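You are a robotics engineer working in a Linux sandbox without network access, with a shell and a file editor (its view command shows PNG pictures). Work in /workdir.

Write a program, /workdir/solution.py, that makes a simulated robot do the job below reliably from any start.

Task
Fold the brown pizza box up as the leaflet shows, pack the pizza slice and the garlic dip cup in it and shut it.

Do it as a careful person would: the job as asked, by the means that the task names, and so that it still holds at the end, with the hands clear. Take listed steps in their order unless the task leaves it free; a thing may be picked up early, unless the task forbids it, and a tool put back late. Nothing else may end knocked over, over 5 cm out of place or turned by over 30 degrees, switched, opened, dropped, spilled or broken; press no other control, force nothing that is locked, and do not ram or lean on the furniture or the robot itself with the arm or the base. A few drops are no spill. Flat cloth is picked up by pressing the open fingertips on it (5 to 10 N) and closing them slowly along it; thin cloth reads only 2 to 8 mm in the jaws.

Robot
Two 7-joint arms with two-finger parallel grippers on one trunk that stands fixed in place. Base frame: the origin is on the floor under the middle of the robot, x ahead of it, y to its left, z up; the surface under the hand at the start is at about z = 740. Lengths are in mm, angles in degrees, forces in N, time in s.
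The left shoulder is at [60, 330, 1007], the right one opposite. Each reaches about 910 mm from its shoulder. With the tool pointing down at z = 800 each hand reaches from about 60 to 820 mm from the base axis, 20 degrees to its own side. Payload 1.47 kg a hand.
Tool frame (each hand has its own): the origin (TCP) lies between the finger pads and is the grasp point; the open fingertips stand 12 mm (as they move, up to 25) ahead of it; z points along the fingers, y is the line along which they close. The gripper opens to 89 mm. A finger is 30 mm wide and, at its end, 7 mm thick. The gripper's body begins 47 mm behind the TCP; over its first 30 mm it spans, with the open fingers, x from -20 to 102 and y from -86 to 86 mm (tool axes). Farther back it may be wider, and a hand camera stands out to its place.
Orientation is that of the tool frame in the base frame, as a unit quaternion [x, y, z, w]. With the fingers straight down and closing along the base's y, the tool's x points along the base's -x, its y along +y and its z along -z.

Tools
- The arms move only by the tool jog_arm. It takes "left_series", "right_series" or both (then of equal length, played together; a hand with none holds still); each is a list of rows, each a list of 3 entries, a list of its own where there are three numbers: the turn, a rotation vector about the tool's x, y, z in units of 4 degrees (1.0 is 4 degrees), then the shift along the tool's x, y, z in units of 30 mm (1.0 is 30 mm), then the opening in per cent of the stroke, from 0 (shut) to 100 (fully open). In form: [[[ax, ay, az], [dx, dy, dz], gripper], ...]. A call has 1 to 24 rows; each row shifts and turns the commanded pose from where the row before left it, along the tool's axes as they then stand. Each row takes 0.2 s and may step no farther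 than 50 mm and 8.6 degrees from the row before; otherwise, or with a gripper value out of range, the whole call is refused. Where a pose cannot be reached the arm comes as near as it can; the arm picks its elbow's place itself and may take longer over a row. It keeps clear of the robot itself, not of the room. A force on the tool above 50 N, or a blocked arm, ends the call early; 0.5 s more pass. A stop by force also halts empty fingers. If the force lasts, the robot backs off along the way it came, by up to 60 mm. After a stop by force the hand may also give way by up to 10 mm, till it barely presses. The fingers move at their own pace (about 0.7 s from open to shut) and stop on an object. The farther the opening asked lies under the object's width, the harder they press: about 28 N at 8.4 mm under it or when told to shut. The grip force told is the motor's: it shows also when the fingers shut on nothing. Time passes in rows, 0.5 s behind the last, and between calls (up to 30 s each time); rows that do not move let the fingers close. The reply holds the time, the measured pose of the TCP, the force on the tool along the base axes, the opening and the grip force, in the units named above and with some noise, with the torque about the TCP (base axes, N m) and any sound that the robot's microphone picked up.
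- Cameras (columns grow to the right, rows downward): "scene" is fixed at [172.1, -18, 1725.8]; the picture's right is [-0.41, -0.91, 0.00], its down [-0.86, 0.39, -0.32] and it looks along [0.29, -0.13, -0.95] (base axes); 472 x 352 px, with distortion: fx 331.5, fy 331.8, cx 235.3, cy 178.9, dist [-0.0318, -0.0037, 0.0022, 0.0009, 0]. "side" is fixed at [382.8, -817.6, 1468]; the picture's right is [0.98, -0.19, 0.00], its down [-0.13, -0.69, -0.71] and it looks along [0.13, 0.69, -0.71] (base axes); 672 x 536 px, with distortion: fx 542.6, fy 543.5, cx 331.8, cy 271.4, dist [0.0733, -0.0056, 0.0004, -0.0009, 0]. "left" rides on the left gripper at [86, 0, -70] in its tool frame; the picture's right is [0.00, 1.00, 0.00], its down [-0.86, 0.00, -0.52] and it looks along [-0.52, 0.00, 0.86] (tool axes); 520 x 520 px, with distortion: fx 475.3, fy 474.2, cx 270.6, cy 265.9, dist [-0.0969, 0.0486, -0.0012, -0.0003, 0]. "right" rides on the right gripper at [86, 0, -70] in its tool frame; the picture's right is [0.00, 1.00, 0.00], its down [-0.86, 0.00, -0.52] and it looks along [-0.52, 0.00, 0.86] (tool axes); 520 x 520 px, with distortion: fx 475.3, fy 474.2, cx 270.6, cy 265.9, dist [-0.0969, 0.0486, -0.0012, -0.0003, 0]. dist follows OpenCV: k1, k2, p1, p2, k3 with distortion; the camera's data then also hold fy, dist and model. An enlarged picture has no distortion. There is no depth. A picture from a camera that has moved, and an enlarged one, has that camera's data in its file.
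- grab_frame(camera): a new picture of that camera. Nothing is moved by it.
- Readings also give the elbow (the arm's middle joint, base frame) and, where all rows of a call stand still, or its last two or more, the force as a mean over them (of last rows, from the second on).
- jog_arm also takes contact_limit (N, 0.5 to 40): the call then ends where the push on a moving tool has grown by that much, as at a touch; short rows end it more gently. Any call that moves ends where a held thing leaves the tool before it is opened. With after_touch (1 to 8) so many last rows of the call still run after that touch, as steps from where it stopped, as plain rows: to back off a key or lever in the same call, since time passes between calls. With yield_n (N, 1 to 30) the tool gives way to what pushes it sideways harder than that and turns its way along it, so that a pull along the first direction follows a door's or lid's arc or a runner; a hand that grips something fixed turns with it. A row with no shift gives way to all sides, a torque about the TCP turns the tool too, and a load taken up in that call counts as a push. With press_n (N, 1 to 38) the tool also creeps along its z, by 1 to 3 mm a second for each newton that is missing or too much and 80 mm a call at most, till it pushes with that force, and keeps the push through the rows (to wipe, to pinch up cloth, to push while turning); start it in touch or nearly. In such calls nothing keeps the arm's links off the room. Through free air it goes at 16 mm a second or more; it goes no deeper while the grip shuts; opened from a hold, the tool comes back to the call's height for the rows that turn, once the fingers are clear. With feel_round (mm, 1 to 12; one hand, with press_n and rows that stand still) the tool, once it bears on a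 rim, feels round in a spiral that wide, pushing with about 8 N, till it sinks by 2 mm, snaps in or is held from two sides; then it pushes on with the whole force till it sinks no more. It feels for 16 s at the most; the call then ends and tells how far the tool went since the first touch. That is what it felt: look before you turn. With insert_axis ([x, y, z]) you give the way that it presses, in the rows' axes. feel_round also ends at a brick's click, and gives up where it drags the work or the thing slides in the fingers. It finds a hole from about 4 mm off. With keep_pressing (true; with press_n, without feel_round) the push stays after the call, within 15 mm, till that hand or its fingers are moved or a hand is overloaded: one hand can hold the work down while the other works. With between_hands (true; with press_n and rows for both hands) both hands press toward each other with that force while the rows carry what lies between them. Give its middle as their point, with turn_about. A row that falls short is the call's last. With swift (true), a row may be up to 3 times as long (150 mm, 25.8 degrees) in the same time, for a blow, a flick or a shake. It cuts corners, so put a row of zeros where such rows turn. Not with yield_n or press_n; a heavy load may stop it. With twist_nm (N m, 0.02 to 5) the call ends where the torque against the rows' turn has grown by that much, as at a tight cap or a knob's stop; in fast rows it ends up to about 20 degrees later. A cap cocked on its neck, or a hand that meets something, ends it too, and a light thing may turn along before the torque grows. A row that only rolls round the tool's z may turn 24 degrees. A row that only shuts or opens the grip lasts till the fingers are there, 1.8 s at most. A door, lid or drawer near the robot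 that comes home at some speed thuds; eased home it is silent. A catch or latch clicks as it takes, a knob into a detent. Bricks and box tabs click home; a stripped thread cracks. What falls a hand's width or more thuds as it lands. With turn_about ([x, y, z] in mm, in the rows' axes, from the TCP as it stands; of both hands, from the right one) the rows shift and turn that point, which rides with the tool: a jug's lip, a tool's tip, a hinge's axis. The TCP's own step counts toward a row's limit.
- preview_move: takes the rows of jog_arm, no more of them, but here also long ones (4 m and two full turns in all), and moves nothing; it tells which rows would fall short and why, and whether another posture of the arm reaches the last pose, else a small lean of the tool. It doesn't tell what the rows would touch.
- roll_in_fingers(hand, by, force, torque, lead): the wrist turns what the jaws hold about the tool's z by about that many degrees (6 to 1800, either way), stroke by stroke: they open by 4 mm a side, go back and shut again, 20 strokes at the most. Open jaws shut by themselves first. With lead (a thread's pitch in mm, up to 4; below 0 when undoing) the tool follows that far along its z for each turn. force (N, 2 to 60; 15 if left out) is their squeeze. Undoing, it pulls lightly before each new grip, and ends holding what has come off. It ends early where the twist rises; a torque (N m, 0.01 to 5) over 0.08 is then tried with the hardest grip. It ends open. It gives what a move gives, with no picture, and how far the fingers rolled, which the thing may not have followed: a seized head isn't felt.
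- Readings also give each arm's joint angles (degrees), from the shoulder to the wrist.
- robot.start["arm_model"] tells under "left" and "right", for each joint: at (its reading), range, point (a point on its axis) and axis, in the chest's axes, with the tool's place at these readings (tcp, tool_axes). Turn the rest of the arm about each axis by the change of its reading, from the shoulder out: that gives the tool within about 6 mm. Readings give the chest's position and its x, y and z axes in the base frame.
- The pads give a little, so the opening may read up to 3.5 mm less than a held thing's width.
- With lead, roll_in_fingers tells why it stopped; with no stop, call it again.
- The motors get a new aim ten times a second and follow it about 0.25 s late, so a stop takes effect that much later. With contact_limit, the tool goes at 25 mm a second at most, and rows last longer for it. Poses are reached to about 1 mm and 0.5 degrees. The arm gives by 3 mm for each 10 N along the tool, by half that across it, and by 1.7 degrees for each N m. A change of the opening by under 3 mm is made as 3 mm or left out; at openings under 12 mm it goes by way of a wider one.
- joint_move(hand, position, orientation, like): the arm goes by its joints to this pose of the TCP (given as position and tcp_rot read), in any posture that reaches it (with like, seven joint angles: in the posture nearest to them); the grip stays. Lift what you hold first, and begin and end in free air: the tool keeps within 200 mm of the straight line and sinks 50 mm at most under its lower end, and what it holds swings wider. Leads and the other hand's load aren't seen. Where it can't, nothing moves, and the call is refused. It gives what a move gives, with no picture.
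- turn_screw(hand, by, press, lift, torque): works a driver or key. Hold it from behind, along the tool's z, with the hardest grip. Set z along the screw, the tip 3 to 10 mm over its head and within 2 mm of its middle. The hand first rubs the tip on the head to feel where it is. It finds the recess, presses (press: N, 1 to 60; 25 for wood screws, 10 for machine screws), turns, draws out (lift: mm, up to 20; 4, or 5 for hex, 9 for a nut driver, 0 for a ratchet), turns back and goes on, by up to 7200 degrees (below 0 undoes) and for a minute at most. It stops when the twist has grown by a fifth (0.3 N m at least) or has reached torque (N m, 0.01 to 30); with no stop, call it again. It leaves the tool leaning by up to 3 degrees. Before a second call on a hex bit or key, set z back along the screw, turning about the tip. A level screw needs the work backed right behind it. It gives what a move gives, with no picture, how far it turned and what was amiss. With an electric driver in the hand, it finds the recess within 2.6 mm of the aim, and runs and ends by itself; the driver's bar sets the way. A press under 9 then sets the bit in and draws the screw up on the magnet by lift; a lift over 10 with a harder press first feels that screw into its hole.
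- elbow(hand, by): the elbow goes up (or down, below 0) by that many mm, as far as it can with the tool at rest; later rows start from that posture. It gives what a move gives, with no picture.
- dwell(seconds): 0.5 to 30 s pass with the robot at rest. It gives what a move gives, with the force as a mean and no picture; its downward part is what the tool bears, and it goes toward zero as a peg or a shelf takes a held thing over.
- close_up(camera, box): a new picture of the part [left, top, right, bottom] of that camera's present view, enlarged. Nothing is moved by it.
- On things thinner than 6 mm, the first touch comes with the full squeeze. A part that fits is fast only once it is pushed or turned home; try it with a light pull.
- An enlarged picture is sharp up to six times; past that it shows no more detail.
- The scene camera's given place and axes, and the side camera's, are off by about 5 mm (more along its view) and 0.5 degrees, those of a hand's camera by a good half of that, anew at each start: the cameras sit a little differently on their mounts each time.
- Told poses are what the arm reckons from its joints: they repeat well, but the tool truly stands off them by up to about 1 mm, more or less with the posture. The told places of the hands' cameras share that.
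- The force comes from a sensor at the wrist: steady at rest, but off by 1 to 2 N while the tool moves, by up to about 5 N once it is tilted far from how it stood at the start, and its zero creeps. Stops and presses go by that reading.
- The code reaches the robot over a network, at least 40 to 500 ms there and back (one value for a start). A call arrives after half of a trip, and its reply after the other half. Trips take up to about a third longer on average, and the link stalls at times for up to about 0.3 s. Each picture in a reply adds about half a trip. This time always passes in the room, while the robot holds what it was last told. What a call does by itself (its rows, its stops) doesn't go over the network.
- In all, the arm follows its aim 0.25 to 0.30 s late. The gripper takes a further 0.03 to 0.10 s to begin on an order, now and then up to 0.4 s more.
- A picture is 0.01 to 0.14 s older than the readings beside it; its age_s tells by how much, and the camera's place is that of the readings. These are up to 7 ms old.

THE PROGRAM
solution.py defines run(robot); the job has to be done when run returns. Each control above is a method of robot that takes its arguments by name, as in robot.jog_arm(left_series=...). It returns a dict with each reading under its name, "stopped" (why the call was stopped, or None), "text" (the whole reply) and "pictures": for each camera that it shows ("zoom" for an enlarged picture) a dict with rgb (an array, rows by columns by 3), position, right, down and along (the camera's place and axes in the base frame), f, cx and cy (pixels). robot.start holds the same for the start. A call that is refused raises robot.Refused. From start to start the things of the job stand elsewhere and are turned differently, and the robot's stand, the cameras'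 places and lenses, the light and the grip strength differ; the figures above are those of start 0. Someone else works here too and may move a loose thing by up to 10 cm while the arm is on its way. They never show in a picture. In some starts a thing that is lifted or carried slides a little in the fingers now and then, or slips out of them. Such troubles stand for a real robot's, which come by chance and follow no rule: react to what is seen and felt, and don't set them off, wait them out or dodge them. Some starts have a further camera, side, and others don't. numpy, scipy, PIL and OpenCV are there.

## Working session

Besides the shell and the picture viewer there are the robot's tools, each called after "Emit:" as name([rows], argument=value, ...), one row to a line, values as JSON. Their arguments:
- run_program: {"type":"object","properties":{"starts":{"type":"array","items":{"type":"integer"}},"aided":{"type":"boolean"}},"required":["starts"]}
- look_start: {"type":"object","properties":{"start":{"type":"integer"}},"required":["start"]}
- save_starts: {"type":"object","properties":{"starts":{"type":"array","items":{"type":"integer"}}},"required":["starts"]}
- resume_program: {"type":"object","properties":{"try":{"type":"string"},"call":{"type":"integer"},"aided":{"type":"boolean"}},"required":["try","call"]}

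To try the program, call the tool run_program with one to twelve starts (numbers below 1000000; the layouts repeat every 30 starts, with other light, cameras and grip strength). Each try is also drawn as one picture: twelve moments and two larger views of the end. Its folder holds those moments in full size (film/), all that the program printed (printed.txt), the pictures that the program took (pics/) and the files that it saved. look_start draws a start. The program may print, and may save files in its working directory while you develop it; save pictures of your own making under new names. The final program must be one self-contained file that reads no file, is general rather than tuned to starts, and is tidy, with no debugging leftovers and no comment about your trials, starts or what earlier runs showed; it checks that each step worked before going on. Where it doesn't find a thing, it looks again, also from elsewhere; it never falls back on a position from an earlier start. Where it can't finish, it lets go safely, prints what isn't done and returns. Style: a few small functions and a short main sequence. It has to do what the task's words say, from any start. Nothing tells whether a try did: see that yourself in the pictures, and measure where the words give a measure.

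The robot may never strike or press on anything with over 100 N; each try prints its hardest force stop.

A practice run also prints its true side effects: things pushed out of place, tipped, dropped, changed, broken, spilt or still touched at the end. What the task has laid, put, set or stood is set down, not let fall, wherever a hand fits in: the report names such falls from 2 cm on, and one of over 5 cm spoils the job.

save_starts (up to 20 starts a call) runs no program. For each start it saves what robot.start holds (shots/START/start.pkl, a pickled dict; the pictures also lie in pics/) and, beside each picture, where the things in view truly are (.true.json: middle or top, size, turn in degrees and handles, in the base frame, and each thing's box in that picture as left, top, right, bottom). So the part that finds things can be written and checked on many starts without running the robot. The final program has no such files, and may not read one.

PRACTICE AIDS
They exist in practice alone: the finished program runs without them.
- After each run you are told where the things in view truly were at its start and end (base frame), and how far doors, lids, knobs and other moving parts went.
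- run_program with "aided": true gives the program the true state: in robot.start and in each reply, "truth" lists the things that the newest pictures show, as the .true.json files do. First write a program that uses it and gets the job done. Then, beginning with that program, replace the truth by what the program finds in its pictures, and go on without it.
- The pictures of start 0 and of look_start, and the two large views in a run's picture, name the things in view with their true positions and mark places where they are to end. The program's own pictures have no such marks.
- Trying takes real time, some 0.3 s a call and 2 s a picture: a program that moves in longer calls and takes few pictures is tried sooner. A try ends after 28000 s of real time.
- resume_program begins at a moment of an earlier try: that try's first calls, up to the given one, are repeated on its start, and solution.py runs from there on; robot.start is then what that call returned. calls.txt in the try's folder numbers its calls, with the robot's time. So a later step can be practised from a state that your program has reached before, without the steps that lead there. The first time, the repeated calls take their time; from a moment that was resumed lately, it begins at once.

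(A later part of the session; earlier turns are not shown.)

```bash
cd /workdir; cat src/c_rig.py src/d_fold.py
```

```text
# ---------------------------------------------------------------- the robot

INWARD = {"left": -Y, "right": Y}
CAMERA = vec(86, 0, -70)  # in the tool frame; it looks straight down when the hand leans by LEVEL
LEVEL = 31


class Rig:
    """The robot, and what it knows of the box. A waypoint is a pose and an opening."""

    def __init__(self, robot):
        self.robot, self.reading = robot, dict(robot.start)
        self.box, self.flat = on_table(*IDEAL, 0), set(PANELS)
        self.fix = {hand: np.zeros(6) for hand in HANDS}
        self.aim = {hand: (self.measured(hand), min(self.width(hand), STROKE)) for hand in HANDS}
        self.holding = ()  # which hand pins the card, and where
        self.pinned = False  # whether the box was seen since that hand came down
        self.heard = ""

    def call(self, control, **arguments):
        reply = getattr(self.robot, control)(**arguments)
        self.reading.update(reply)
        self.heard += "".join(line for line in reply["text"].splitlines() if line.startswith("heard"))
        self.note(control, reply)  #D
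        return reply

    def measured(self, hand):
        return pose(self.reading[hand + "_position"],
                    Rotation.from_quat(self.reading[hand + "_tcp_rot"]).as_matrix())

    def point(self, hand, tip):
        """Where a point of the tool is."""
        return apply(inv(self.box) @ self.measured(hand), tip)

    def force(self, hand):
        return self.reading[hand + "_wrist_force"] @ self.box[:3, :3]

    def width(self, hand):
        return self.reading[hand + "_grip_width"]

    def here(self, hand, shift=(0, 0, 0), width=None):
        """The waypoint that the hand was last sent to, shifted or with another opening."""
        frame, opening = self.aim[hand]
        return pose(shift) @ inv(self.box) @ frame, opening if width is None else width

    def move(self, ways, step=40, swing=8, **options):
        """Take each hand through its waypoints. Returns whether a touch ended the move."""
        legs = {hand: [self.aim[hand]] for hand in ways}
        for hand, way in ways.items():
            for frame, width in way:
                start, opening = legs[hand][-1]
                poses = glide(start, self.box @ frame, step, swing)
                legs[hand] += zip(poses, np.linspace(opening, width, len(poses) + 1)[1:])
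        row, rows = 1, max(map(len, legs.values()))
        while row < rows:
            parts = {hand: (leg + leg[-1:] * rows)[row:min(row + 24, rows)] for hand, leg in legs.items()}
            stopped = self.call("jog_arm", **options, **{
                hand + "_series": series(self.aim[hand][0], part) for hand, part in parts.items()})["stopped"]
            done = int(re.search(r"row (\d+)", stopped)[1]) if stopped and "row " in stopped else 24
            for hand, part in parts.items():
                frame, width = part[:done][-1]
                self.aim[hand] = (self.measured(hand) if stopped or "press_n" in options else frame), width
                if norm((self.measured(hand) - self.aim[hand][0])[:3, 3]) > 8 + norm(self.force(hand)):
                    self.aim[hand] = self.measured(hand), width
                    raise Trouble(f"the {hand} arm does not reach")
            if stopped and "as much as was asked" in stopped:
                return True
            if stopped and "left the tool" not in stopped:
                raise Trouble(stopped)
            row += done
        return False

    def go(self, hand, *way, **options):
        return self.move({hand: way}, **options)

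    def ease(self, hand, *way, limit=20, **options):
        """A move in touch with the card, which must not meet much resistance."""
        if self.go(hand, *way, contact_limit=limit, **options):
            raise Trouble(f"something resists the {hand} hand")

    def nudge(self, hand, shift, **options):
        return self.go(hand, self.here(hand, shift), **options)

    def grip(self, hand, width):
        self.go(hand, *[self.here(hand, width=width)] * 4)

    def wait(self, seconds):
        self.call("dwell", seconds=seconds)

    def picture(self, hand):
        return Picture(self.call("grab_frame", camera=hand)["pictures"][hand], self.fix[hand])

    def give(self, hand, tip):
        """How far a point of the tool yields to a force (3 x 3, mm per N): joints, then wrist."""
        model, chain, levers = self.robot.start["arm_model"][hand], np.eye(4), []
        tool = self.measured(hand)
        point = apply(tool, tip) - self.reading["chest position"]
        for place, axis, angle, start in zip(model["point"], model["axis"],
                                             self.reading[hand + "_joint angles"], model["at"]):
            levers.append(np.cross(chain[:3, :3] @ axis, point - apply(chain, place)))
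            axes = turn(axis, angle - start)
            chain = chain @ pose(place - axes @ place, axes)
        levers, offset = np.array(levers), tool[:3, :3] @ tip
        joints = levers.T @ np.diag([.3, .9, 1.6, 1, 0, 1.8, 3.2]) @ levers * 1e-6
        wrist = (.127 * np.eye(3) + .116 * np.outer(tool[:3, 2], tool[:3, 2])
                 + 19e-6 * (offset @ offset * np.eye(3) - np.outer(offset, offset)))
        return self.box[:3, :3].T @ (joints + wrist) @ self.box[:3, :3]

    def push(self, hand, tip, shift, force):
        """Shift a point of the tool while bringing the force on it to force."""
        self.nudge(hand, shift - self.give(hand, tip) @ (force - self.force(hand)), step=3)


def series(start, waypoints):
    """Rows for jog_arm."""
    rows = []
    for frame, width in waypoints:
        step, start = inv(start) @ frame, frame
        rows.append([(rotvec(step) / 4).tolist(), (step[:3, 3] / 30).tolist(),
                     float(np.clip(100 * width / STROKE, 0, 100))])
    return rows


def view(eye, side, lean=LEVEL):
    """The waypoint that puts a hand's camera at eye."""
    axes = facing(side, lean)
    return pose(eye - axes @ CAMERA, axes), STROKE


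# ---------------------------------------------------------------- finding and placing the box

POSTURE = {"left": [25, 0, -30, 80, 30, 100, -90], "right": [60, -5, -60, 70, 20, 105, -90]}


def survey(rig):
    """Look over the table from high up and find the box; returns the table's map."""
    let_go(rig, *rig.holding[:1])
    pictures = []
    for x, y in ((500, 0), (420, 90), (560, -90)):
        for hand, across in (("left", 200), ("right", -330)):
            frame, _ = view(vec(x, y + across, TABLE + 600), INWARD[hand])
            rig.nudge(hand, Z * max(0, TABLE + 400 - rig.aim[hand][0][2, 3]))
            rig.call("joint_move", hand=hand, position=frame[:3, 3].tolist(), like=POSTURE[hand],
                     orientation=Rotation.from_matrix(frame[:3, :3]).as_quat().tolist())
            rig.aim[hand] = frame, STROKE
            rig.grip(hand, STROKE)
        pictures += [rig.picture(hand) for hand in HANDS]
        brown = table_map(pictures)
        box = find_box(brown, rig.flat)
        if box is not None:
            rig.box, support = fit_box(pictures, box, rig.flat, (16, 8, 5))
            rig.state(f"survey {support:.0f}")  #D
            if support > 10:
                return brown
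    raise Trouble("the box is not to be seen")


def locate(rig, hand, eye, side=None):
    """Look down from eye and correct the box frame; returns the picture."""
    for shift in (0 * Z, 50 * Z):
        rig.go(hand, view(eye + shift, INWARD[hand] if side is None else side))
        picture = rig.picture(hand)
        box, support = fit_box([picture], rig.box, rig.flat)
        if support > 6:
            rig.box, rig.pinned = box, bool(rig.holding)
        rig.state(f"{'locate' if support > 6 else 'MISSED'} {support:.0f}")  #D
        if support > 6 or rig.pinned:
            return picture
    raise Trouble("the box is not where it was")


def calibrate(rig):
    """Work out how the hand cameras sit, from views of the flat blank with the hands turned."""
    pictures = []
    for left, right in ((view(vec(0, 110, 300), -Y), view(vec(0, -240, 300), Y)),
                        (view(vec(0, 120, 270), X), view(vec(0, -250, 270), X)),
                        (view(vec(0, 190, 250), -Y, 55), view(vec(0, -300, 250), Y, 55))):
        rig.move({"left": [left], "right": [right]})
        pictures += [rig.picture(hand) for hand in HANDS]
    box, support = fit_box(pictures, rig.box, rig.flat, (12, 6, 3, 2), list(rig.fix.values()))
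    if support < 150:
        for fix in rig.fix.values():
            fix[:] = 0
        raise Trouble("the blank is not where it was")
    rig.box = box
    rig.state(f"calib {support:.0f} {rig.fix}")  #D


def touch_down(rig, hand, y, width, lean):
    """Set both fingertips on the card, on the box's middle line; returns their tool point."""
    axes = facing(INWARD[hand], lean)
    tip = fingertip(axes, width, None, -1)
    rig.go(hand, finger([0, y, 130], axes, width, None, -1), finger([0, y, 65], axes, width, None, -1))
    rig.ease(hand, finger([0, y, 10], axes, width, None, -1), limit=5)
    if not rig.nudge(hand, -18 * Z, step=3, contact_limit=3):
        raise Trouble("no card under the fingers")
    return tip


def press(rig, force, ways, **options):
    """Bear down with force through the waypoints; with two hands, both must lean alike."""
    down = -rig.aim[next(iter(ways))][0][2, :3]
    rig.move(ways, press_n=force, insert_axis=down.tolist(), **options)


def let_go(rig, *hands):
    """Take hands off the card without dragging it along."""
    rig.holding, rig.pinned = (), False
    for hand in hands:
        rig.nudge(hand, rig.give(hand, vec(-15, 0, 22)) @ rig.force(hand) + 2 * Z, step=3)
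        rig.nudge(hand, 20 * Z)
        rig.nudge(hand, 90 * Z)


def make_room(rig):
    """Slide the box under the fingertips of both hands to where they can work on it."""
    for _ in range(4):
        brown = survey(rig)
        shift = inv(rig.box) @ best_place(brown, rig.box, rig.flat)
        if norm(shift[:3, 3]) < 25 and norm(rotvec(shift)) < 6:
            return
        locate(rig, "right", vec(0, -190, 330))
        touch_down(rig, "right", -190, 50, 40)
        touch_down(rig, "left", 40, 50, 40)
        press(rig, 9, {hand: [rig.here(hand)] * 3 for hand in HANDS})
        rig.show("press")  #D
        press(rig, 9, {hand: [(shift @ rig.here(hand)[0], 50)] for hand in HANDS}, step=6, swing=1.5)
        rig.show("slid")  #D
        rig.box = rig.box @ shift
        let_go(rig, *HANDS)
        rig.state("slid", "right")  #D
    raise Trouble("the box does not slide")


def hold(rig, hand, y, force, width=44, lean=45):
    """Have a hand pin the card to the table, unless it does so already."""
    if rig.holding == (hand, y):
        return
    release(rig)
    tip = touch_down(rig, hand, y, width, lean)
    for _ in range(4):
        now = rig.force(hand)
        if abs(force - now[2]) < 3 and norm(now[:2]) < 2.5:
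            break
        rig.push(hand, tip, 0 * Z, min(force, now[2] + 16) * Z)
    press(rig, force, {hand: [rig.here(hand)] * 3}, keep_pressing=True)
    rig.holding = hand, y
    rig.show("hold", hand)  #D


def release(rig):
    """Let go of the card and draw both hands back to their own ends of it."""
    let_go(rig, *rig.holding[:1])
    rig.move({"left": [view(vec(0, 130, 300), -Y)], "right": [view(vec(0, -330, 330), Y)]})


# ---------------------------------------------------------------- folding

def standing(rig, picture, hinge, out, length):
    """The angle of a raised panel, seen from its inner side: where its edge begins to hide the table."""
    angles = np.arange(30, 126)
    c, s = (part[:, None, None] for part in cos_sin(angles))
    edge = hinge + np.arange(-20, 21, 5)[:, None] * np.cross(out, Z)
    edge = edge + length * (c * out + s * Z) + CARD / 2 * (s * out + (1 - c) * Z)
    hidden = (picture.at(apply(rig.box, edge)) > BROWN - .1).mean(1) > .5
    return int(angles[hidden.argmax()])


def lift(rig, hand, hinge, out, length, axes, top):
    """Raise a flat panel by the grip of a pad pressed against its edge."""
    tip, grip = fingertip(axes, STROKE, out, -1), 12

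    def beside(height):
        return finger(hinge + (length + 6) * out + height * Z, axes, STROKE, out, -1)

    rig.go(hand, beside(90), beside(35))
    rig.ease(hand, beside(6), limit=4)
    zero = rig.force(hand)
    rig.nudge(hand, -9 * Z, step=2, contact_limit=2)
    ground = rig.point(hand, tip)[2]
    rig.nudge(hand, -7 * out - Z, step=3)
    for _ in range(5):
        if (rig.force(hand) - zero) @ out > grip - 1:
            break
        rig.push(hand, tip, -out, zero + grip * out + 2 * Z)
    print(f" lift z0={ground:.1f} at={(rig.point(hand, tip) - hinge) @ out - length:.1f} F0={zero} F={rig.force(hand) - zero}")  #D
    for _ in range(10):
        angle = np.degrees(np.arcsin(np.clip((rig.point(hand, tip)[2] - ground) / length, 0, 1)))
        if angle > top or (rig.force(hand) - zero) @ out < 2:
            break
        (c0, s0), (c, s) = cos_sin(angle), cos_sin(angle + 8)
        bend = min(240, 18 * (angle + 8)) / length
        rig.push(hand, tip, length * ((c - c0) * out + (s - s0) * Z),
                 zero + (grip * c + bend * s) * out + (grip * s - bend * c) * Z)
        print(f"  z={rig.point(hand, tip)[2] - ground:.1f} F={rig.force(hand) - zero} {_angles(rig)}")  #D


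def crease(rig, hinge, out, length, axes, eye, bend, wanted, width=STROKE):
    """Fold a flat panel over with the right hand, so far that it springs back to the wanted angle."""
    radius, axes = length - 8, turn(np.cross(out, Z), -2) @ axes

    def behind(angle):
        c, s = cos_sin(angle)
        reach, height = ((length * c, np.clip(length * s - 9, 2, radius)) if angle <= 90
                         else (radius * c, radius * s + CARD / 2 * (1 - c)))
        return finger(hinge + (reach + CARD / 2 * s - 2) * out + height * Z, axes,
                      np.interp(angle, [30, 80], [STROKE, width]), out, -1)

    def beside(reach, height):
        return finger(hinge + (length + reach) * out + height * Z, axes, STROKE, out, -1)

    for attempt in range(4):
        angle = standing(rig, locate(rig, "right", eye), hinge, out, length)
        print("   standing", angle)  #D
        if angle >= wanted:
            return
        if attempt == 3:
            raise Trouble("the panel does not stay up")
        if angle > wanted - 20:
            bend += 5
        else:
            lift(rig, "right", hinge, out, length, axes, 30)
            rig.nudge("right", 24 * out - 5 * Z, step=4)
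            rig.state("released")  #D
            rig.go("right", beside(12, 90))
            locate(rig, "right", eye)
        rig.go("right", beside(8, 90), beside(8, 10), beside(7, 2))
        rig.ease("right", *map(behind, np.linspace(15, bend, 18)), step=6, limit=25)
        rig.wait(4)
        rig.show("bent", "right")  #D
        rig.go("right", *map(behind, np.linspace(bend - 15, 60, 6)), step=12)
        rig.nudge("right", 10 * out + 50 * Z)


def fold_side(rig, sx):
    hold(rig, "left", 35, 32, width=36, lean=42)
    rig.flat -= {"sides", "front ears", "back ears"}
    crease(rig, vec(86.5 * sx, -25, 0), sx * X, WALL, facing(Y, 42), vec(0, -150, 300), 162, 85)


def fold_ear(rig, sx, sy):
    """Sweep an ear round with one finger while the other backs the side wall."""
    hand, holder, bend = ("left", "right", 146) if sy > 0 else ("right", "left", 152)
    corner, inward, axes = vec(86.5 * sx, 88.5 * sy, 0), -sx * X, facing(INWARD[hand], 25)
    eye = vec(0, 120, 300) if sy > 0 else vec(0, -170, 300)

    def behind(angle, height=36, radius=35):
        c, s = cos_sin(angle)
        across = radius * s - CARD / 2 * c - 5 * np.clip((100 - angle) / 20, 0, 1)
        width = np.interp(angle, [0, 70, 100, bend], [30, 60, 60, 35 * cos_sin(bend)[1] + CARD])
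        return finger(corner + across * inward + (radius * c + CARD / 2 * s) * sy * Y + height * Z,
                      axes, width, inward, 1)

    hold(rig, holder, -40 * sy, 28)
    locate(rig, hand, eye)
    rig.go(hand, behind(-65, 110, 45), behind(-65, 36, 45))
    rig.ease(hand, *map(behind, np.linspace(-50, bend, 20)), step=7)
    rig.wait(3)
    rig.show("ear", hand)  #D
    rig.go(hand, *map(behind, np.linspace(bend - 15, 70, 5)), behind(70, 90), step=12)
    outside = [[corner - out * inward + along * sy * Y + 30 * Z for out in (2, 8, 14)] for along in (20, 30, 40)]
    if (locate(rig, hand, eye).at(apply(rig.box, outside)) > BROWN).mean() > .25:
        raise Trouble("the ear still stands out")


def raise_front_wall(rig):
    """Lift the end of the front strip, then pinch it and carry the wall up against the ears."""
    hinge, axes = vec(-14, 143, 0), turn(X, -2) @ facing(X, 20)

    def under(reach, height, width=STROKE):
        return finger(hinge + reach * Y + height * Z, axes, width, Y, -1)

    def pinched(angle):
        c, s = cos_sin(angle)
        return finger([-14, 91.5 + WALL * c, 16 + 46 * s], facing(X, 20), 0, None, -1)

    hold(rig, "right", -40, 28)
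    locate(rig, "left", vec(0, 130, 280), X)
    rig.flat -= {"inner wall"}
    lift(rig, "left", hinge, Y, 50, axes, 46)
    rig.go("left", under(41, 36), under(55, 22), under(55, 3), step=10)
    rig.state("released")  #D
    hook = [under(53 * c - 4, max(3, 53 * s - 12)) for c, s in map(cos_sin, range(14, 51, 6))]
    rig.ease("left", *hook, under(18, 26, 60), under(4, 16, 30), step=6)
    rig.show("hooked", "left")  #D
    rig.go("left", *[pinched(0)] * 4)
    rig.show("pinched", "left")  #D
    if rig.width("left") < .5:
        raise Trouble("the front wall is not between the fingers")
    rig.flat -= {"front wall"}
    rig.ease("left", *map(pinched, range(6, 91, 6)), step=6, limit=25)
    rig.wait(3)
    rig.show("up", "left")  #D
    rig.grip("left", STROKE)
    rig.nudge("left", vec(0, 10, 60))


def roll_front_wall(rig):
    """Roll the inner wall over the ears and press it home till its tabs click into the slots."""
    axes, tilt = facing(X, 20), 12

    def rolling(angle):
        radius = np.interp(angle, [60, 120, 160], [32, 39, 44])
        (c0, s0), (c, s) = cos_sin(np.clip(angle - 13, 0, 96)), cos_sin(angle)
        y = 91.5 - 6 * s0 - radius * s + CARD / 2 * c + 5 * np.clip((100 - angle) / 20, 0, 1)
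        z = WALL + 6 * c0 + radius * c + CARD / 2 * (1 + s)
        lean = np.interp(angle, [90, 158], [-15, tilt])
        c, s = cos_sin(lean)
        width = 42 if angle < 90 else np.clip((94 - y) * c + max(0, (50 - z) * s), 9, 46)
        return finger([-14, y, z], turn(X, lean) @ axes, width, -Y, -1)

    hold(rig, "right", -40, 28)
    locate(rig, "left", vec(0, 55, 300), X)
    start = [finger([-14, y, z], turn(X, -15) @ axes, 42, -Y, -1)
             for y, z in ((180, 130), (180, 62), (150, 62), (125, 75))]
    rig.go("left", *start[:2])
    rig.heard = ""
    rig.ease("left", *start[2:], *map(rolling, [*range(0, 131, 10), 145, 158]), step=6, limit=25)
    rig.show("rolled", "left")  #D
    across, span = vec(0, *cos_sin(tilt)), rig.here("left")[1]
    for _ in range(6):
        width = rig.here("left")[1] - 4
        closed = max(width + 2, rig.width("left") - 4)
        rig.go("left", *[rig.here("left", across * (span - closed) / 2, width)] * 3)
        rig.show(f"w{width:.0f}", "left")  #D
        span = closed
    rig.grip("left", 35)
    rig.nudge("left", 60 * Z)
    above = [finger([-14, 88.5, z], facing(X, 10), 0, None, -1) for z in (70, 70, 70, 58)]
    rig.go("left", *above)
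    rig.nudge("left", -12 * Z, step=2, contact_limit=3)
    for _ in range(4):
        rig.show("top", "left")  #D
        if rig.heard.count("click") >= 2:
            break
        rig.nudge("left", -2.5 * Z)
        rig.wait(1)
    rig.nudge("left", 80 * Z)
    if "click" not in rig.heard:
        raise Trouble("the tabs do not click in")
    rig.flat -= {"slots"}


def fold_wing(rig, sx):
    hold(rig, "left", -178, 32, width=36, lean=42)
    rig.flat -= {"wings"}
    crease(rig, vec(83 * sx, -240, 0), sx * X, 40, facing(Y, 42), vec(0, -310, 300), 165, 88)


def fold_flap(rig):
    hold(rig, "left", -178, 32, width=36, lean=42)
    crease(rig, vec(-30, -312, 0), -Y, 41, facing(X, 20), vec(0, -310, 300), 115, 58, width=30)
    rig.flat -= {"flap"}
```

```bash
cd /workdir; cat dev/wrap.py dev/t1.py mk.sh lg.sh; cat dev/steps.py
```

```text
# ---- dev wrapper
np.set_printoptions(precision=1,suppress=True,linewidth=200)
import pickle as _pk, traceback as _tb
_log=open('log.txt','w'); _q=open('q.txt','w')
def print(*a): _log.write(' '.join(map(str,a))+'\n'); _log.flush()
_AB={'right side':'Rs','left side':'Ls','right front ear':'Rfe','left front ear':'Lfe','front wall':'fw','wall top':'wt','inner wall':'iw','right back ear':'Rbe','left back ear':'Lbe','back wall':'bw','lid':'lid','right lid wing':'Rw','left lid wing':'Lw','lid flap':'fl'}
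def _note(s,control,r,count=True):
    if not hasattr(s,'things'): s.things={}; s.n=0; s.fresh=[]
    s.n+=count
    for l in r.get('text','').split('\n'):
        if any(k in l for k in('heard','short','thud')): print('   >>',l[:160])
    if r.get('stopped') and 'as much as' not in r['stopped'] and 'left the tool' not in r['stopped']: print('   stopped:',r['stopped'][:110])
    t=r.get('truth') or []
    if isinstance(t,dict): t=t.get('things',[])
    for x in t: s.things[x['name'].replace('brown pizza box ','')]=x
    s.fresh=[x['name'].replace('brown pizza box ','') for x in t]
    _q.write(f"{s.n} {control} {s.reading['left_joint angles']} {s.reading['right_joint angles']} {s.reading['left_position']} {s.reading['left_tcp_rot']} {s.reading['right_position']} {s.reading['right_tcp_rot']}\n"); _q.flush()
    if control=='grab_frame':
        for cam,p in r['pictures'].items():
            _pk.dump(dict(pic={k:v for k,v in p.items() if k!='rgb'},box=s.box,flat=set(s.flat),fix={h:v.copy() for h,v in s.fix.items()},truth=t,cam=cam),open(f'g_{s.n:03d}.pkl','wb'))
            cv2.imwrite(f'g_{s.n:03d}.png',p['rgb'][:,:,::-1])
def _angles(s): return ' '.join(f"{a}={s.things[n]['now']:.0f}" for n,a in _AB.items() if n in s.fresh and abs(s.things[n]['now'])>.5)
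def _state(s,tag='',cam=None):
    if cam: s.call('grab_frame',camera=cam)
    b=s.things.get('brown pizza box'); o=''
    if b:
        c=apply(inv(s.box),b['centre']); yaw=(b['yaw']-rotvec(s.box)[2])%360-180
        o=f"box{c[:2]} yaw{yaw:.1f}"+(f" tilt{b['tilt']}" if b['tilt'] else '')+('' if 'brown pizza box' in s.fresh else '(stale)')
    print(f"{tag:10s} #{s.n} t={s.reading['time_s']:.0f} {o} | {_angles(s)}")
def _show(s,tag='',*hands):
    o=f"{tag:10s}"
    for h in hands or HANDS:
        e=(s.measured(h)-s.aim[h][0])[:3,3]@s.box[:3,:3]
        o+=f" {h[0].upper()} p{s.point(h,vec(0,0,0))} e{e} F{s.force(h)} g{s.width(h):.1f}"
    print(o,'|',_angles(s))
def _snap(s,cam,name,centre=(0,0,20),size=200):
    if cam not in CAMS: CAMS[cam]=s.call('grab_frame',camera=cam)['pictures'][cam]
    c=CAMS[cam]; d=apply(s.box,centre)-c['position']; z=d@c['along']; u=c['cx']+c['f']*(d@c['right'])/z; v=c['cy']+c['f']*(d@c['down'])/z; w=size*c['f']/z; H,W=c['rgb'].shape[:2]
    c=s.call('close_up',camera=cam,box=[int(max(0,u-w)),int(max(0,v-.8*w)),int(min(W,u+w)),int(min(H,v+.8*w))])['pictures']['zoom']
    cv2.imwrite(f'snap_{s.n:03d}{name}.png',c['rgb'][:,:,::-1]); s.state(name)
CAMS={}
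Rig.note,Rig.state,Rig.show,Rig.snap=_note,_state,_show,_snap
_init=Rig.__init__
def _new(s,robot):
    if 'arm_model' not in robot.start: robot.start['arm_model']=MODEL
    CAMS.update({k:v for k,v in (robot.start.get('pictures') or {}).items() if k in('scene','side')})
    _init(s,robot); s.note('start',robot.start,False)
Rig.__init__=_new
def run(robot):
    rig=Rig(robot)
    try:
        make_room(rig); print('at',rig.box[:2,3],rotvec(rig.box)[2].round())
        calibrate(rig)
        for sx in(-1,1): fold_side(rig,sx)
        for sx in(-1,1): fold_ear(rig,sx,1)
        raise_front_wall(rig); roll_front_wall(rig); locate(rig,'left',vec(0,40,300))
        make_room(rig); print('at',rig.box[:2,3],rotvec(rig.box)[2].round())
        for sx in(-1,1): fold_ear(rig,sx,-1)
        for sx in(-1,1): fold_wing(rig,sx)
        fold_flap(rig)
    except Exception: print(_tb.format_exc())
#!/bin/bash
# ./mk.sh [file with a dev run()]  -> dev build;  ./mk.sh final -> tidy build
cd /workdir
if [ "$1" = final ]; then cat src/[a-z]_*.py | grep -v '#D$' > solution.py
else { cat src/[a-z]_*.py dev/wrap.py; python3 -c "
import pickle;print('MODEL=',pickle.load(open('shots/0/start.pkl','rb'))['arm_model'])"; [ -n "$1" ] && cat "$1"; } > solution.py; fi
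python3 -m py_compile solution.py
#!/bin/bash
# ./lg.sh <start> [run]  condensed log
cd /workdir; d=$(ls -d runs/${2:-*}_start$1 | tail -1); echo "== $d"; cat $d/log.txt | grep -v '^    [ a-zA-Z~^]*[~^(]\|Traceback' | sed -E 's/np.(float|int)(64|32)//g; s/[RL]s=(89|9[01]) //g; s/[RL]fe=(89|9[01]) //g; s/ fw=(89|90) wt=8[0-9] iw=9[0-9]//; s/  +/ /g; s/\[ /[/g; s/ \]/]/g; s/File "[^"]*", //' | cut -c1-200
INWARD={'left':-Y,'right':Y}
def push(b,h,tip,shift,force):
    """move the tool's point tip by shift and bring the force on it to force"""
    now=(b.mlocal(h)@np.r_[tip,1])[:3]
    b.nudge(h,shift-compliance(b,h,now)@(force-b.force(h)),step=3)
def hold(b,h,x,y,N,w=44,lean=40):
    R=facing(INWARD[h],lean); tip=tip_of(R,w,None,-1)
    b.go(h,finger([x,y,75],R,w,None,-1),finger([x,y,10],R,w,None,-1))
    F0=b.force(h)
    b.nudge(h,-20*Z,step=3,contact_limit=3)
    for k in range(4):
        F=b.force(h)-F0
        if abs(N-F[2])<3 and np.hypot(*F[:2])<2.5: break
        push(b,h,tip,0*Z,F0+Z*min(N,F[2]+16))
    b.show(f'hold{F0}',[h])
    b.go(h,*[b.here(h)]*3,press_n=N,keep_pressing=True,insert_axis=(-R[2]).tolist()); b.show('keep',[h])
def let_go(b,h):
    tip=(b.mlocal(h)@A(-15,0,22,1))[:3]; d=compliance(b,h,tip)@b.force(h); b.show(f'letgo{d}',[h])
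    b.nudge(h,d+2*Z,step=3); b.show('letgo',[h]); b.nudge(h,20*Z); b.cmd[h]=b.meas(h); b.nudge(h,55*Z)
def lift(b,h,o,out,L,R,N,top):
    """raise a flat flap, hinged at o, by the grip of a pad on its edge"""
    o=A(*o); R=rot(np.cross(out,Z),-2)@R; tip=tip_of(R,STROKE,out,-1)
    at=lambda y,z,w=STROKE: finger(o+out*y+Z*z,R,w,out,-1)
    height=lambda: (b.mlocal(h)@np.r_[tip,1])[2]
    b.go(h,at(L+6,75),at(L+6,6)); F0=b.force(h)
    b.nudge(h,-12*Z,step=2,contact_limit=2); z0=height()
    b.nudge(h,-7*out-Z,step=3)
    for k in range(4):
        if (b.force(h)-F0)@out>N-1: break
        push(b,h,tip,-out,F0+N*out+2*Z)
    print(f' lift z0={z0:.1f} F0={F0} F={b.force(h)-F0}')
    for k in range(9):
        th=np.degrees(np.arcsin(np.clip((height()-z0)/L,0,1)))
        if th>top: break
        (c0,s0),(c,s)=cs(th),cs(th+8*min(1,70/L)); ft=min(240,18*(th+8))/L
        push(b,h,tip,L*((c-c0)*out+(s-s0)*Z),F0+(N*c+ft*s)*out+(N*s-ft*c)*Z)
        print(f"  z={height()-z0:.1f} F={b.force(h)-F0} {b.angles()}")
        if (b.force(h)-F0)@out<2: break
    return at
def arc(a,L,r):
    c,s=cs(a)
    return (L*c+1.3*s-2,np.clip(L*s-9,2,r)) if a<=90 else (r*c+1.3*s-2,1.3+r*s-1.3*c)
def fold_side(b,sx):
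    h='right'; at=lift(b,h,(86.5*sx,-25,0),sx*X,48.5,facing(Y,42),12,30)
    b.nudge(h,24*sx*X-5*Z,step=4); b.state('released'); b.true_box(); b.show('holder',['left'])
    b.go(h,at(55,2),*[at(*arc(a,48.5,40)) for a in [*range(15,135,9),140]],step=6); b.show('bent',[h]); b.state()
    for a in(148,154,160,166):
        b.go(h,at(*arc(a,48.5,40)),step=3); b.wait(1); b.show(f'bent{a}',[h]); b.state()
        if b.things['right side' if sx<0 else 'left side']['now']>149: break
    b.wait(3); b.show('bent',[h]); b.state()
    b.go(h,*[at(*arc(a,48.5,40)) for a in range(140,70,-15)],at(20,70),step=12); b.state('side')
def sides(b):
    b.move(left=[(pose([0,200,220],facing(-Y)),36)],right=[(pose([0,-150,220],facing(Y)),STROKE)])
    hold(b,'left',0,35,32,w=36,lean=42)
    for sx in(-1,1): b.true_box(); fold_side(b,sx)
    b.nudge('right',A(0,-60,40)); let_go(b,'left'); b.state('sides')
def fold_ear(b,h,sx,sy,bend):
    R=facing(INWARD[h],25); o=A(86.5*sx,88.5*sy,0); u=-sx*X; v=sy*Y
    def at(a,w,z=36,r=35,clear=0):
        c,s=cs(a); back=5*np.clip((100-a)/20,0,1); t=1.3+clear
        return finger(o+u*(r*s-t*c-back)+v*(r*c+t*s)+Z*z,R,w,u,1)
    w=35*cs(bend)[1]+2.6; wide=lambda a: np.interp(a,[0,70,100,bend],[30,60,60,w])
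    b.go(h,at(-65,30,85,r=45),at(-65,30,r=45))
    b.go(h,*[at(a,wide(a)) for a in np.linspace(-50,bend,20)],step=7); b.wait(3); b.show('ear',[h]); b.state()
    b.go(h,*[at(a,wide(a)) for a in np.linspace(bend-15,70,5)],at(70,60,85),step=12); b.state('ear')
def front_ears(b):
    b.true_box(); b.nudge('left',A(0,80,30)); hold(b,'right',0,-40,30,lean=45)
    for sx in(-1,1): b.true_box(); fold_ear(b,'left',sx,1,146)
    b.snap('left','ears')
def front_wall(b):
    h='left'; b.true_box(); R=facing(X,20)
    b.go(h,(pose([0,170,130],R),STROKE))
    at0=lift(b,h,(-14,143,0),Y,50,R,11,46); at=lambda y,*k: at0(y-51.5,*k)
    b.go(h,at(92,36),at(106,22),at(106,3),step=10); b.state('released'); b.true_box()
    b.go(h,*[at0(53*cs(a)[0]-4,max(3,53*cs(a)[1]-12)) for a in range(14,51,6)],at0(18,26,60),at0(4,16,30),step=6); b.show('54',[h]); b.state()
    mid=lambda a,w=0: finger([-14,91.5+48.5*cs(a)[0],16+46*cs(a)[1]],R,w,None,-1)
    b.go(h,*[mid(0)]*4); b.show('grip',[h]); b.state()
    for a0 in(0,30,60):
        b.go(h,*[mid(a) for a in range(a0+6,a0+31,6)],step=6); b.show(f'{a0+30}',[h]); b.state()
    b.wait(3); b.show('up',[h]); b.snap('left','fwup')
    b.go(h,*[b.here(h,w=STROKE)]*3); b.nudge(h,A(0,10,50)); b.state('fw rel')
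def roll(b):
    h='left'; b.true_box(); R0=facing(X,20); TH=12
    def at(a):
        r=np.interp(a,[60,120,160],[32,39,44])
        (c1,s1),(c,s)=cs(np.clip(a-13,0,96)),cs(a); tilt=np.interp(a,[90,158],[-15,TH])
        y=91.5-6*s1-r*s+1.3*c+5*np.clip((100-a)/20,0,1); z=49.8+6*c1+r*c+1.3*s
        ct,st=cs(tilt); w=42 if a<90 else np.clip((94-y)*ct+max(0,(50-z)*st),9,46)
        return finger([-14,y,z],rot(X,tilt)@R0,w,-Y,-1)
    R=rot(X,-15)@R0; p=lambda y,z: finger([-14,y,z],R,42,-Y,-1)
    b.go(h,p(180,115),p(180,62)); b.go(h,p(150,62),p(125,75),at(0),step=8)
    b.go(h,*[at(a) for a in range(10,131,10)],step=7); b.show('130',[h]); b.state()
    for a in(145,158):
        b.go(h,at(a),step=4); b.show(f'{a}',[h]); b.state()
    ct,st=cs(TH); g=b.w[h]
    for k in range(6):
        w=b.w[h]-4; g2=max(w+2,b.r[h+'_grip_width']-4)
        b.go(h,*[b.here(h,A(0,ct,st)*(g-g2)/2,w)]*3); b.show(f'w{w:.0f}',[h]); b.state(); g=g2
    b.go(h,*[b.here(h,w=35)]*3); b.state('open'); b.nudge(h,60*Z)
    R=facing(X,10); p=lambda z: finger([-14,88.5,z],R,0,None,-1)
    b.go(h,p(70),p(70),p(70),p(58)); b.nudge(h,-12*Z,step=2,contact_limit=3); b.show('top',[h]); b.state()
    for k in range(4):
        b.nudge(h,-2.5*Z); b.wait(1.5); b.show('top',[h]); b.state()
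    b.nudge(h,80*Z); b.wait(2); b.snap('left','rolled')
def back_ears(b):
    b.true_box(); let_go(b,'right'); b.nudge('right',A(0,-90,20))
    b.go('left',(pose([0,110,140],facing(-Y,42)),44)); b.state('',cam='left'); b.true_box(); hold(b,'left',0,40,25,lean=45)
    for sx in(-1,1): b.true_box(); fold_ear(b,'right',sx,-1,152)
    b.snap('right','bears')
def crease(b,o,out,L,R,r,bend,w=STROKE):
    h='right'; at=lift(b,h,o,out,L,R,12,30)
    b.nudge(h,24*out-5*Z,step=4); b.state('released'); b.true_box(); b.show('holder',['left'])
    b.go(h,at(L+7,2),*[at(*arc(a,L,r),np.interp(a,[30,80],[STROKE,w])) for a in [*range(15,bend-4,9),bend]],step=6); b.wait(4); b.show('bent',[h]); b.state()
    b.go(h,*[at(*arc(a,L,r),w) for a in range(bend-15,50,-15)],at(35,70,w),step=12); b.state('creased')
def wings(b):
    b.true_box(); b.nudge('right',A(0,-160,10)); let_go(b,'left'); b.nudge('left',30*Z); b.state('',cam='right'); b.true_box()
    b.go('left',finger([0,-178,110],facing(-Y,42),36,None,-1)); hold(b,'left',0,-178,32,w=36,lean=42)
    for sx in(-1,1): b.true_box(); crease(b,(83*sx,-240,0),sx*X,40,facing(Y,42),33,165)
    b.snap('right','wings')
def flap(b):
    b.true_box(); R=facing(X,20); b.go('right',(pose([0,-340,130],R),STROKE))
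    crease(b,(-30,-312,0),-Y,41,R,33,115,30); b.snap('right','flap')
def along(a): return A(0,-cs(a)[0],cs(a)[1])
def on_lid(wall,lid,s,flap=0,r=0):
    a=wall+lid
    return A(0,-91.5,1.3)+48.5*along(wall)+s*along(a)+r*along(a+flap)+1.3*along(a+flap-90)
def grip_front(b):
    R=facing(X,20); p=lambda z,w: finger([-14,88.5,z],R,w,None,-1)
    b.go('left',p(120,40),p(15,40)); b.go('left',*[b.here('left',w=0)]*5); b.show('front',['left'])
def to_front(b):
    b.true_box(); let_go(b,'left'); b.go('left',(pose([0,70,130],facing(-Y,42)),40)); b.state('',cam='left'); b.true_box()
    hold(b,'left',0,30,15,lean=45)
def back_wall(b):
    b.true_box()
    h='right'
    def at(a,w=0,up=0):
        f=np.interp(a,[0,50],[75,50]); p=on_lid(a,0,172,f,15+up)-1.3*along(a+f-90)
        return finger(p+0*X,rot(X,90-a-f)@facing(X,5),w,None,-1)
    b.go(h,at(0,40,60),at(0,40)); b.go(h,*[at(0)]*4); b.show('0',[h]); b.state()
    for a0 in(0,30,60):
        b.go(h,*[at(a) for a in range(a0+5,a0+31,5)],step=14); b.show(f'{a0+30}'); b.state()
    b.wait(4); b.show('up'); b.state()
    b.go(h,*[at(a) for a in range(85,49,-5)],step=20); b.go(h,*[at(50,60)]*4,at(50,60,50)); b.nudge(h,A(0,-90,20)); b.snap('side','rest',(0,-60,100),250)
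def shut(b):
    h='right'; b.true_box()
    def at(wall,lid,s,off=0):
        R=facing(Y,60-lid*.2); n=along(wall+lid-90)
        return finger(on_lid(wall,lid,s)+n*(off+15*abs(R[:,0]@n)),R,50)
    RL=facing(-Y,50); L=lambda p: finger(p,RL,50,None,1)
    let_go(b,'left'); b.go('left',L([0,135,110]),L([0,105,42]),L([0,94,42]))
    b.go(h,finger([0,-340,200],facing(Y,30),50),finger([0,-330,60],facing(Y,60),50),at(25,0,150,10))
    b.go(h,*[at(a,0,150) for a in range(30,86,5)],step=20); b.show('90'); b.state()
    b.go(h,at(88,0,50),step=15); b.show('low'); b.state()
    b.go(h,*[at(90,a,50) for a in range(10,71,5)],step=4); b.show('70'); b.state()
    RT=facing(-Y,30); tuck=lambda l,f,r=23,off=0: finger(on_lid(90,l,172,f,r)+off*along(90+l+f-90),RT,50,None,1)
    b.nudge('left',30*Y); b.state('free'); b.go('left',tuck(68,55,23,30),tuck(68,55,23,10))
    b.go('left',*[tuck(70,f) for f in(70,85,100,118)],step=4); b.show('tuck'); b.state()
    for l in(75,79):
        b.move(left=[tuck(l,118,21)],right=[at(90,l+2,50)],step=4); b.show(f'in{l}'); b.state()
    b.nudge('left',A(0,20,8),step=5); b.show('out'); b.state()
    R=facing(-Y,35); top=lambda l,off=0: finger(on_lid(90,l,160)+off*Z,R,50,None,-1)
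    b.go('left',b.here('left',A(0,10,50)),top(76,8))
    for l in(83,87,90):
        b.move(left=[top(l)],right=[at(90,l+2,50)],step=4); b.show(f'down{l}'); b.state()
    b.go('left',top(95),step=4,contact_limit=8); b.show('top'); b.state()
    b.go('left',b.here('left',-2*Z),step=4); b.wait(5); b.show('top'); b.state()
    b.nudge('left',30*Z,step=8); b.state('L off'); b.show(''); b.nudge(h,A(0,0,4)); b.state('R up'); b.show(''); b.nudge(h,A(0,-20,60)); b.state('R off');  b.wait(10); b.state(); b.wait(30); b.state()
    b.move(left=[b.here('left',A(0,100,80))],right=[b.here(h,A(0,-150,100))]); b.snap('side','end',(0,0,40),170)
def run(robot):
    b=Bot(robot); b.true_box()
    for f in STAGES: globals()[f](b)
```

```bash
cd /workdir; for s in 0 10 13; do ./lg.sh $s 041; done; ls runs/041_start13 | head -80; ls pics start0/pics
```

```text
== runs/041_start0
survey 96 #8 t=9 box[-1.2 0.1] yaw0.0 | 
place ((39.75), (470), (-160), 0, (44.0))
locate 55 #10 t=14 box[0. 0.6] yaw-0.2 | 
press L p[-0.1 41.3 30.3] e[0. 0. 0.] F[-2.4 0.7 8.7] g50.4 R p[0.6 -193. 29.4] e[0. 0. 0.] F[0.3 -0.9 10.5] g51.1 | 
slid L p[-36.8 14.3 30.1] e[0. 0. 0.] F[3.8 -0.3 10.] g50.4 R p[100.5 -173.2 29.6] e[0. 0. 0.] F[-5.8 1.1 8.7] g51.1 | 
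 line 776, in run
 make_room(rig); print('at',rig.box[:2,3],rotvec(rig.box)[2].round())
 line 498, in make_room
 let_go(rig, *HANDS)
 line 478, in let_go
 rig.nudge(hand, rig.give(hand, vec(-15, 0, 22)) @ rig.force(hand) + 2 * Z, step=3)
 line 350, in nudge
 return self.go(hand, self.here(hand, shift), **options)
 line 342, in go
 return self.move({hand: way}, **options)
 line 333, in move
<run_path>.Trouble: the left arm does not reach

== runs/041_start10
survey 86 #8 t=9 box[-0.6 -5.4] yaw-0.4 | 
place ((34.75), (540), (-120), 0, (44.0))
locate 114 #10 t=14 box[-1.4 -4.4] yaw-0.4 | 
press L p[-0.2 43.2 29.1] e[0. 0. 0.] F[-2.4 1.9 9.6] g50.5 R p[0.3 -193.2 30.] e[0. 0. 0.] F[-3.4 0.3 9.5] g50.5 | 
slid L p[-76.7 4.1 28.9] e[0. 0. 0.] F[-0.1 0.7 9.2] g50.5 R p[-110.1 -227.1 29.6] e[0. 0. 0.] F[4. 2. 7.5] g50.5 | 
slid #25 t=40 box[37. 9.9] yaw3.0 | 
survey 91 #33 t=50 box[-0.3 -4.] yaw0.0 | 
place ((34.75), (540), (-120), 0, (44.0))
locate 114 #35 t=55 box[-0.9 -3.3] yaw-0.0 | 
press L p[0.8 44.7 28.8] e[0. 0. 0.] F[-3.3 2.4 9.] g50.5 R p[0.5 -193. 29.9] e[0. 0. 0.] F[-3.2 0.5 10.3] g50.8 | 
slid L p[-31.7 34.1 28.7] e[0. 0. 0.] F[0.8 1.6 9.6] g50.8 R p[-44.5 -203.7 29.5] e[0. 0. 0.] F[4.7 1.2 8.8] g50.8 | 
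 line 776, in run
 make_room(rig); print('at',rig.box[:2,3],rotvec(rig.box)[2].round())
 line 498, in make_room
 let_go(rig, *HANDS)
 line 479, in let_go
 rig.nudge(hand, 20 * Z)
 line 350, in nudge
 return self.go(hand, self.here(hand, shift), **options)
 line 342, in go
 return self.move({hand: way}, **options)
 line 333, in move
<run_path>.Trouble: the left arm does not reach

== runs/041_start13
survey 29 #8 t=11 box[2.5 -0.2] yaw0.3 | 
place ((38.75), (400), (-120), 0, (44.0))
locate 74 #10 t=16 box[1.4 3.9] yaw-0.1 | 
press L p[2.2 39.6 29.6] e[0. 0. 0.] F[-1.8 -0.5 7.8] g50.0 R p[0.7 -193. 30.] e[0. 0. 0.] F[-1.2 0.4 10.9] g50.4 | 
slid L p[37.1 98.4 29.5] e[0. 0. 0.] F[-3.3 -2.7 7.8] g50.0 R p[30.3 -133.9 30.1] e[0. 0. 0.] F[-1. -4.7 9.9] g50.8 | 
slid #25 t=42 box[-8.9 -10.1] yaw0.7 | 
survey 77 #33 t=53 box[1.4 0.5] yaw0.5 | 
place ((38.75), (400), (-120), 0, (44.0))
at [390.6 -134.5] 0.0
calib 642 {'left': array([1.2, -1.6, -5.1, 0.1, 0. , -0.4]), 'right': array([0.7, -1.2, 4.3, -0.1, 0. , -0.4])} #42 t=65 box[0.9 0.2] yaw-0.3 | 
hold L p[-2.4 41.2 29.6] e[0. 0. 0.] F[-1.3 0.1 33.] g37.6 | 
locate 39 #52 t=84 box[0.7 0.9] yaw-0.3 | 
 standing 50
 lift z0=0.3 at=-3.7 F0=[-0. -0.2 0.2] F=[-12.5 -0.9 3.8]
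 z=7.3 F=[-8.7 1.5 -1.9] Rs=9
 z=13.8 F=[-12.5 -2.4 -1.6] Rs=17
 z=19.4 F=[-12.2 0.1 -0.2] Rs=24
 z=25.5 F=[-12.5 -1.2 2.1] Rs=33
released #63 t=100 box[3.8 1.8] yaw0.7 | Rs=11
locate 39 #66 t=103 box[0.4 2.3] yaw-0.0 | Rs=11
bent R p[-3.6 -20.4 38.3] e[-0.9 1.8 2.4] F[-3.3 1.3 7.5] g89.2 | Rs=157 Rfe=-66 Rbe=-66
locate 41 #74 t=125 box[0.9 1.6] yaw-0.1 | Rfe=-34 Rbe=-34
 standing 91
locate 41 #76 t=126 box[1. 1.6] yaw-0.1 | Rfe=-34 Rbe=-34
 standing 49
 lift z0=1.0 at=-0.6 F0=[-0. -0.2 0.4] F=[11.8 -0.4 2.3]
 z=6.5 F=[9.4 -2.2 -2.] Ls=8 Rfe=-34 Rbe=-34
 z=12.3 F=[10.9 -1.1 -2.6] Ls=15 Rfe=-34 Rbe=-34
 z=18.0 F=[12.3 -1.1 -1.1] Ls=22 Rfe=-34 Rbe=-34
 z=23.3 F=[12.6 0.3 0.8] Ls=30 Rfe=-34 Rbe=-34
 z=28.6 F=[12.3 -0.3 2.7] Ls=37 Rfe=-34 Rbe=-34
released #88 t=143 box[-3.1 0.7] yaw-1.1 | Ls=14 Rfe=-34 Rbe=-34
locate 39 #91 t=146 box[1.8 0.8] yaw0.1 | Ls=14 Rfe=-34 Rbe=-34
bent R p[6.3 -23.4 38.9] e[3.6 -1.1 3.] F[2.2 -0.4 8.5] g89.2 | Ls=156 Rfe=-34 Lfe=-62 Rbe=-34 Lbe=-62
locate 44 #99 t=168 box[1.5 0.7] yaw-0.9 | Rfe=-34 Lfe=-30 Rbe=-34 Lbe=-30
 standing 90
hold R p[1.9 -48.6 30.] e[0. 0. 0.] F[-0.5 0.8 28.2] g44.3 | Rfe=-34 Lfe=-30 Rbe=-34 Lbe=-30
locate 89 #111 t=187 box[0.5 0.5] yaw0.0 | Rfe=-34 Lfe=-30 Rbe=-34 Lbe=-30
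ear L p[-76.7 84.9 52.2] e[0.3 0.4 -0.3] F[-1.1 0.4 -0.1] g22.5 | Rs=88 Rfe=145 Lfe=-30 Rbe=-34 Lbe=-30
locate 90 #117 t=203 box[1. 0.1] yaw-0.1 | Rs=86 Rfe=82 Lfe=-30 Rbe=-34 Lbe=-30
locate 90 #119 t=204 box[1.7 0.4] yaw0.0 | Rs=86 Rfe=82 Lfe=-30 Rbe=-34 Lbe=-30
ear L p[77.6 83.9 52.5] e[0.7 -0.6 0.] F[0.4 1.4 -0.7] g22.5 | Rs=86 Rfe=82 Lfe=145 Rbe=-34 Lbe=-30
locate 91 #125 t=220 box[1.3 -0.6] yaw-0.1 | Rs=86 Ls=87 Rfe=82 Lfe=82 Rbe=-34 Lbe=-30
locate 81 #127 t=225 box[1.3 0.1] yaw0.2 | Rs=86 Ls=87 Rfe=82 Lfe=82 Rbe=-34 Lbe=-30
 lift z0=-0.5 at=-1.1 F0=[0.1 -0.4 0.5] F=[-0.3 12.6 1.7]
 z=8.5 F=[-0.4 10.7 0.1] Rs=86 Ls=87 Rfe=82 Lfe=82 fw=2 wt=3 iw=3 Rbe=-34 Lbe=-30
 z=15.6 F=[0.2 12.7 1.3] Rs=86 Ls=87 Rfe=82 Lfe=82 fw=2 wt=7 iw=7 Rbe=-34 Lbe=-30
 z=22.8 F=[-0.9 12.2 2.1] Rs=86 Ls=87 Rfe=82 Lfe=82 fw=2 wt=11 iw=11 Rbe=-34 Lbe=-30
 z=28.9 F=[-0.5 12.3 3.2] Rs=86 Ls=87 Rfe=82 Lfe=82 fw=2 wt=16 iw=15 Rbe=-34 Lbe=-30
 z=34.0 F=[-0. 11. 4.5] Rs=86 Ls=87 Rfe=82 Lfe=82 wt=25 iw=18 Rbe=-34 Lbe=-30
 z=39.1 F=[0.6 10.2 6.2] Rs=86 Ls=87 Rfe=82 Lfe=82 wt=32 iw=20 Rbe=-34 Lbe=-30
released #140 t=242 box[1.3 -1.9] yaw0.2 | Rs=86 Ls=87 Rfe=82 Lfe=82 fw=1 wt=10 iw=4 Rbe=-34 Lbe=-30
hooked L p[-7.1 134. 46.2] e[1.2 1. 1.4] F[-0.1 3.2 2.1] g30.4 | Rs=86 Ls=87 Rfe=82 Lfe=82 fw=6 wt=54 iw=20 Rbe=-34 Lbe=-30
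pinched L p[-7.7 140.4 44.7] e[0.5 0.4 0.7] F[-1.3 2.1 1.6] g3.1 | Rs=86 Ls=87 Rfe=82 Lfe=82 fw=8 wt=62 iw=20 Rbe=-34 Lbe=-30
 >> left hand out of reach, approached as far as the arm can: row 12 (row 12: joint 7 at its end (1 is at the shoulder); short by 6.0 mm and 0.0 degrees)
 line 780, in run
 raise_front_wall(rig); roll_front_wall(rig); locate(rig,'left',vec(0,40,300))
 line 659, in raise_front_wall
 rig.ease("left", *map(pinched, range(6, 91, 6)), step=6, limit=25)
 line 346, in ease
 if self.go(hand, *way, contact_limit=limit, **options):
 line 342, in go
 return self.move({hand: way}, **options)
 line 333, in move
<run_path>.Trouble: the left arm does not reach

calls.txt
film
film.png
g_007.pkl
g_007.png
g_008.pkl
g_008.png
g_010.pkl
g_010.png
g_025.pkl
g_025.png
g_032.pkl
g_032.png
g_033.pkl
g_033.png
g_035.pkl
g_035.png
g_036.pkl
g_036.png
g_038.pkl
g_038.png
g_039.pkl
g_039.png
g_041.pkl
g_041.png
g_042.pkl
g_042.png
g_052.pkl
g_052.png
g_066.pkl
g_066.png
g_074.pkl
g_074.png
g_076.pkl
g_076.png
g_091.pkl
g_091.png
g_099.pkl
g_099.png
g_111.pkl
g_111.png
g_117.pkl
g_117.png
g_119.pkl
g_119.png
g_125.pkl
g_125.png
g_127.pkl
g_127.png
log.txt
map_10.png
pics
printed.txt
q.txt
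solution.py
pics:
blank.png
g.png
leaf.png
m.png
m0.png
m1.png
m2.png

start0/pics:
000_left.json
000_left.png
000_right.json
000_right.png
000_scene.json
000_scene.png
000_side.json
000_side.png
```

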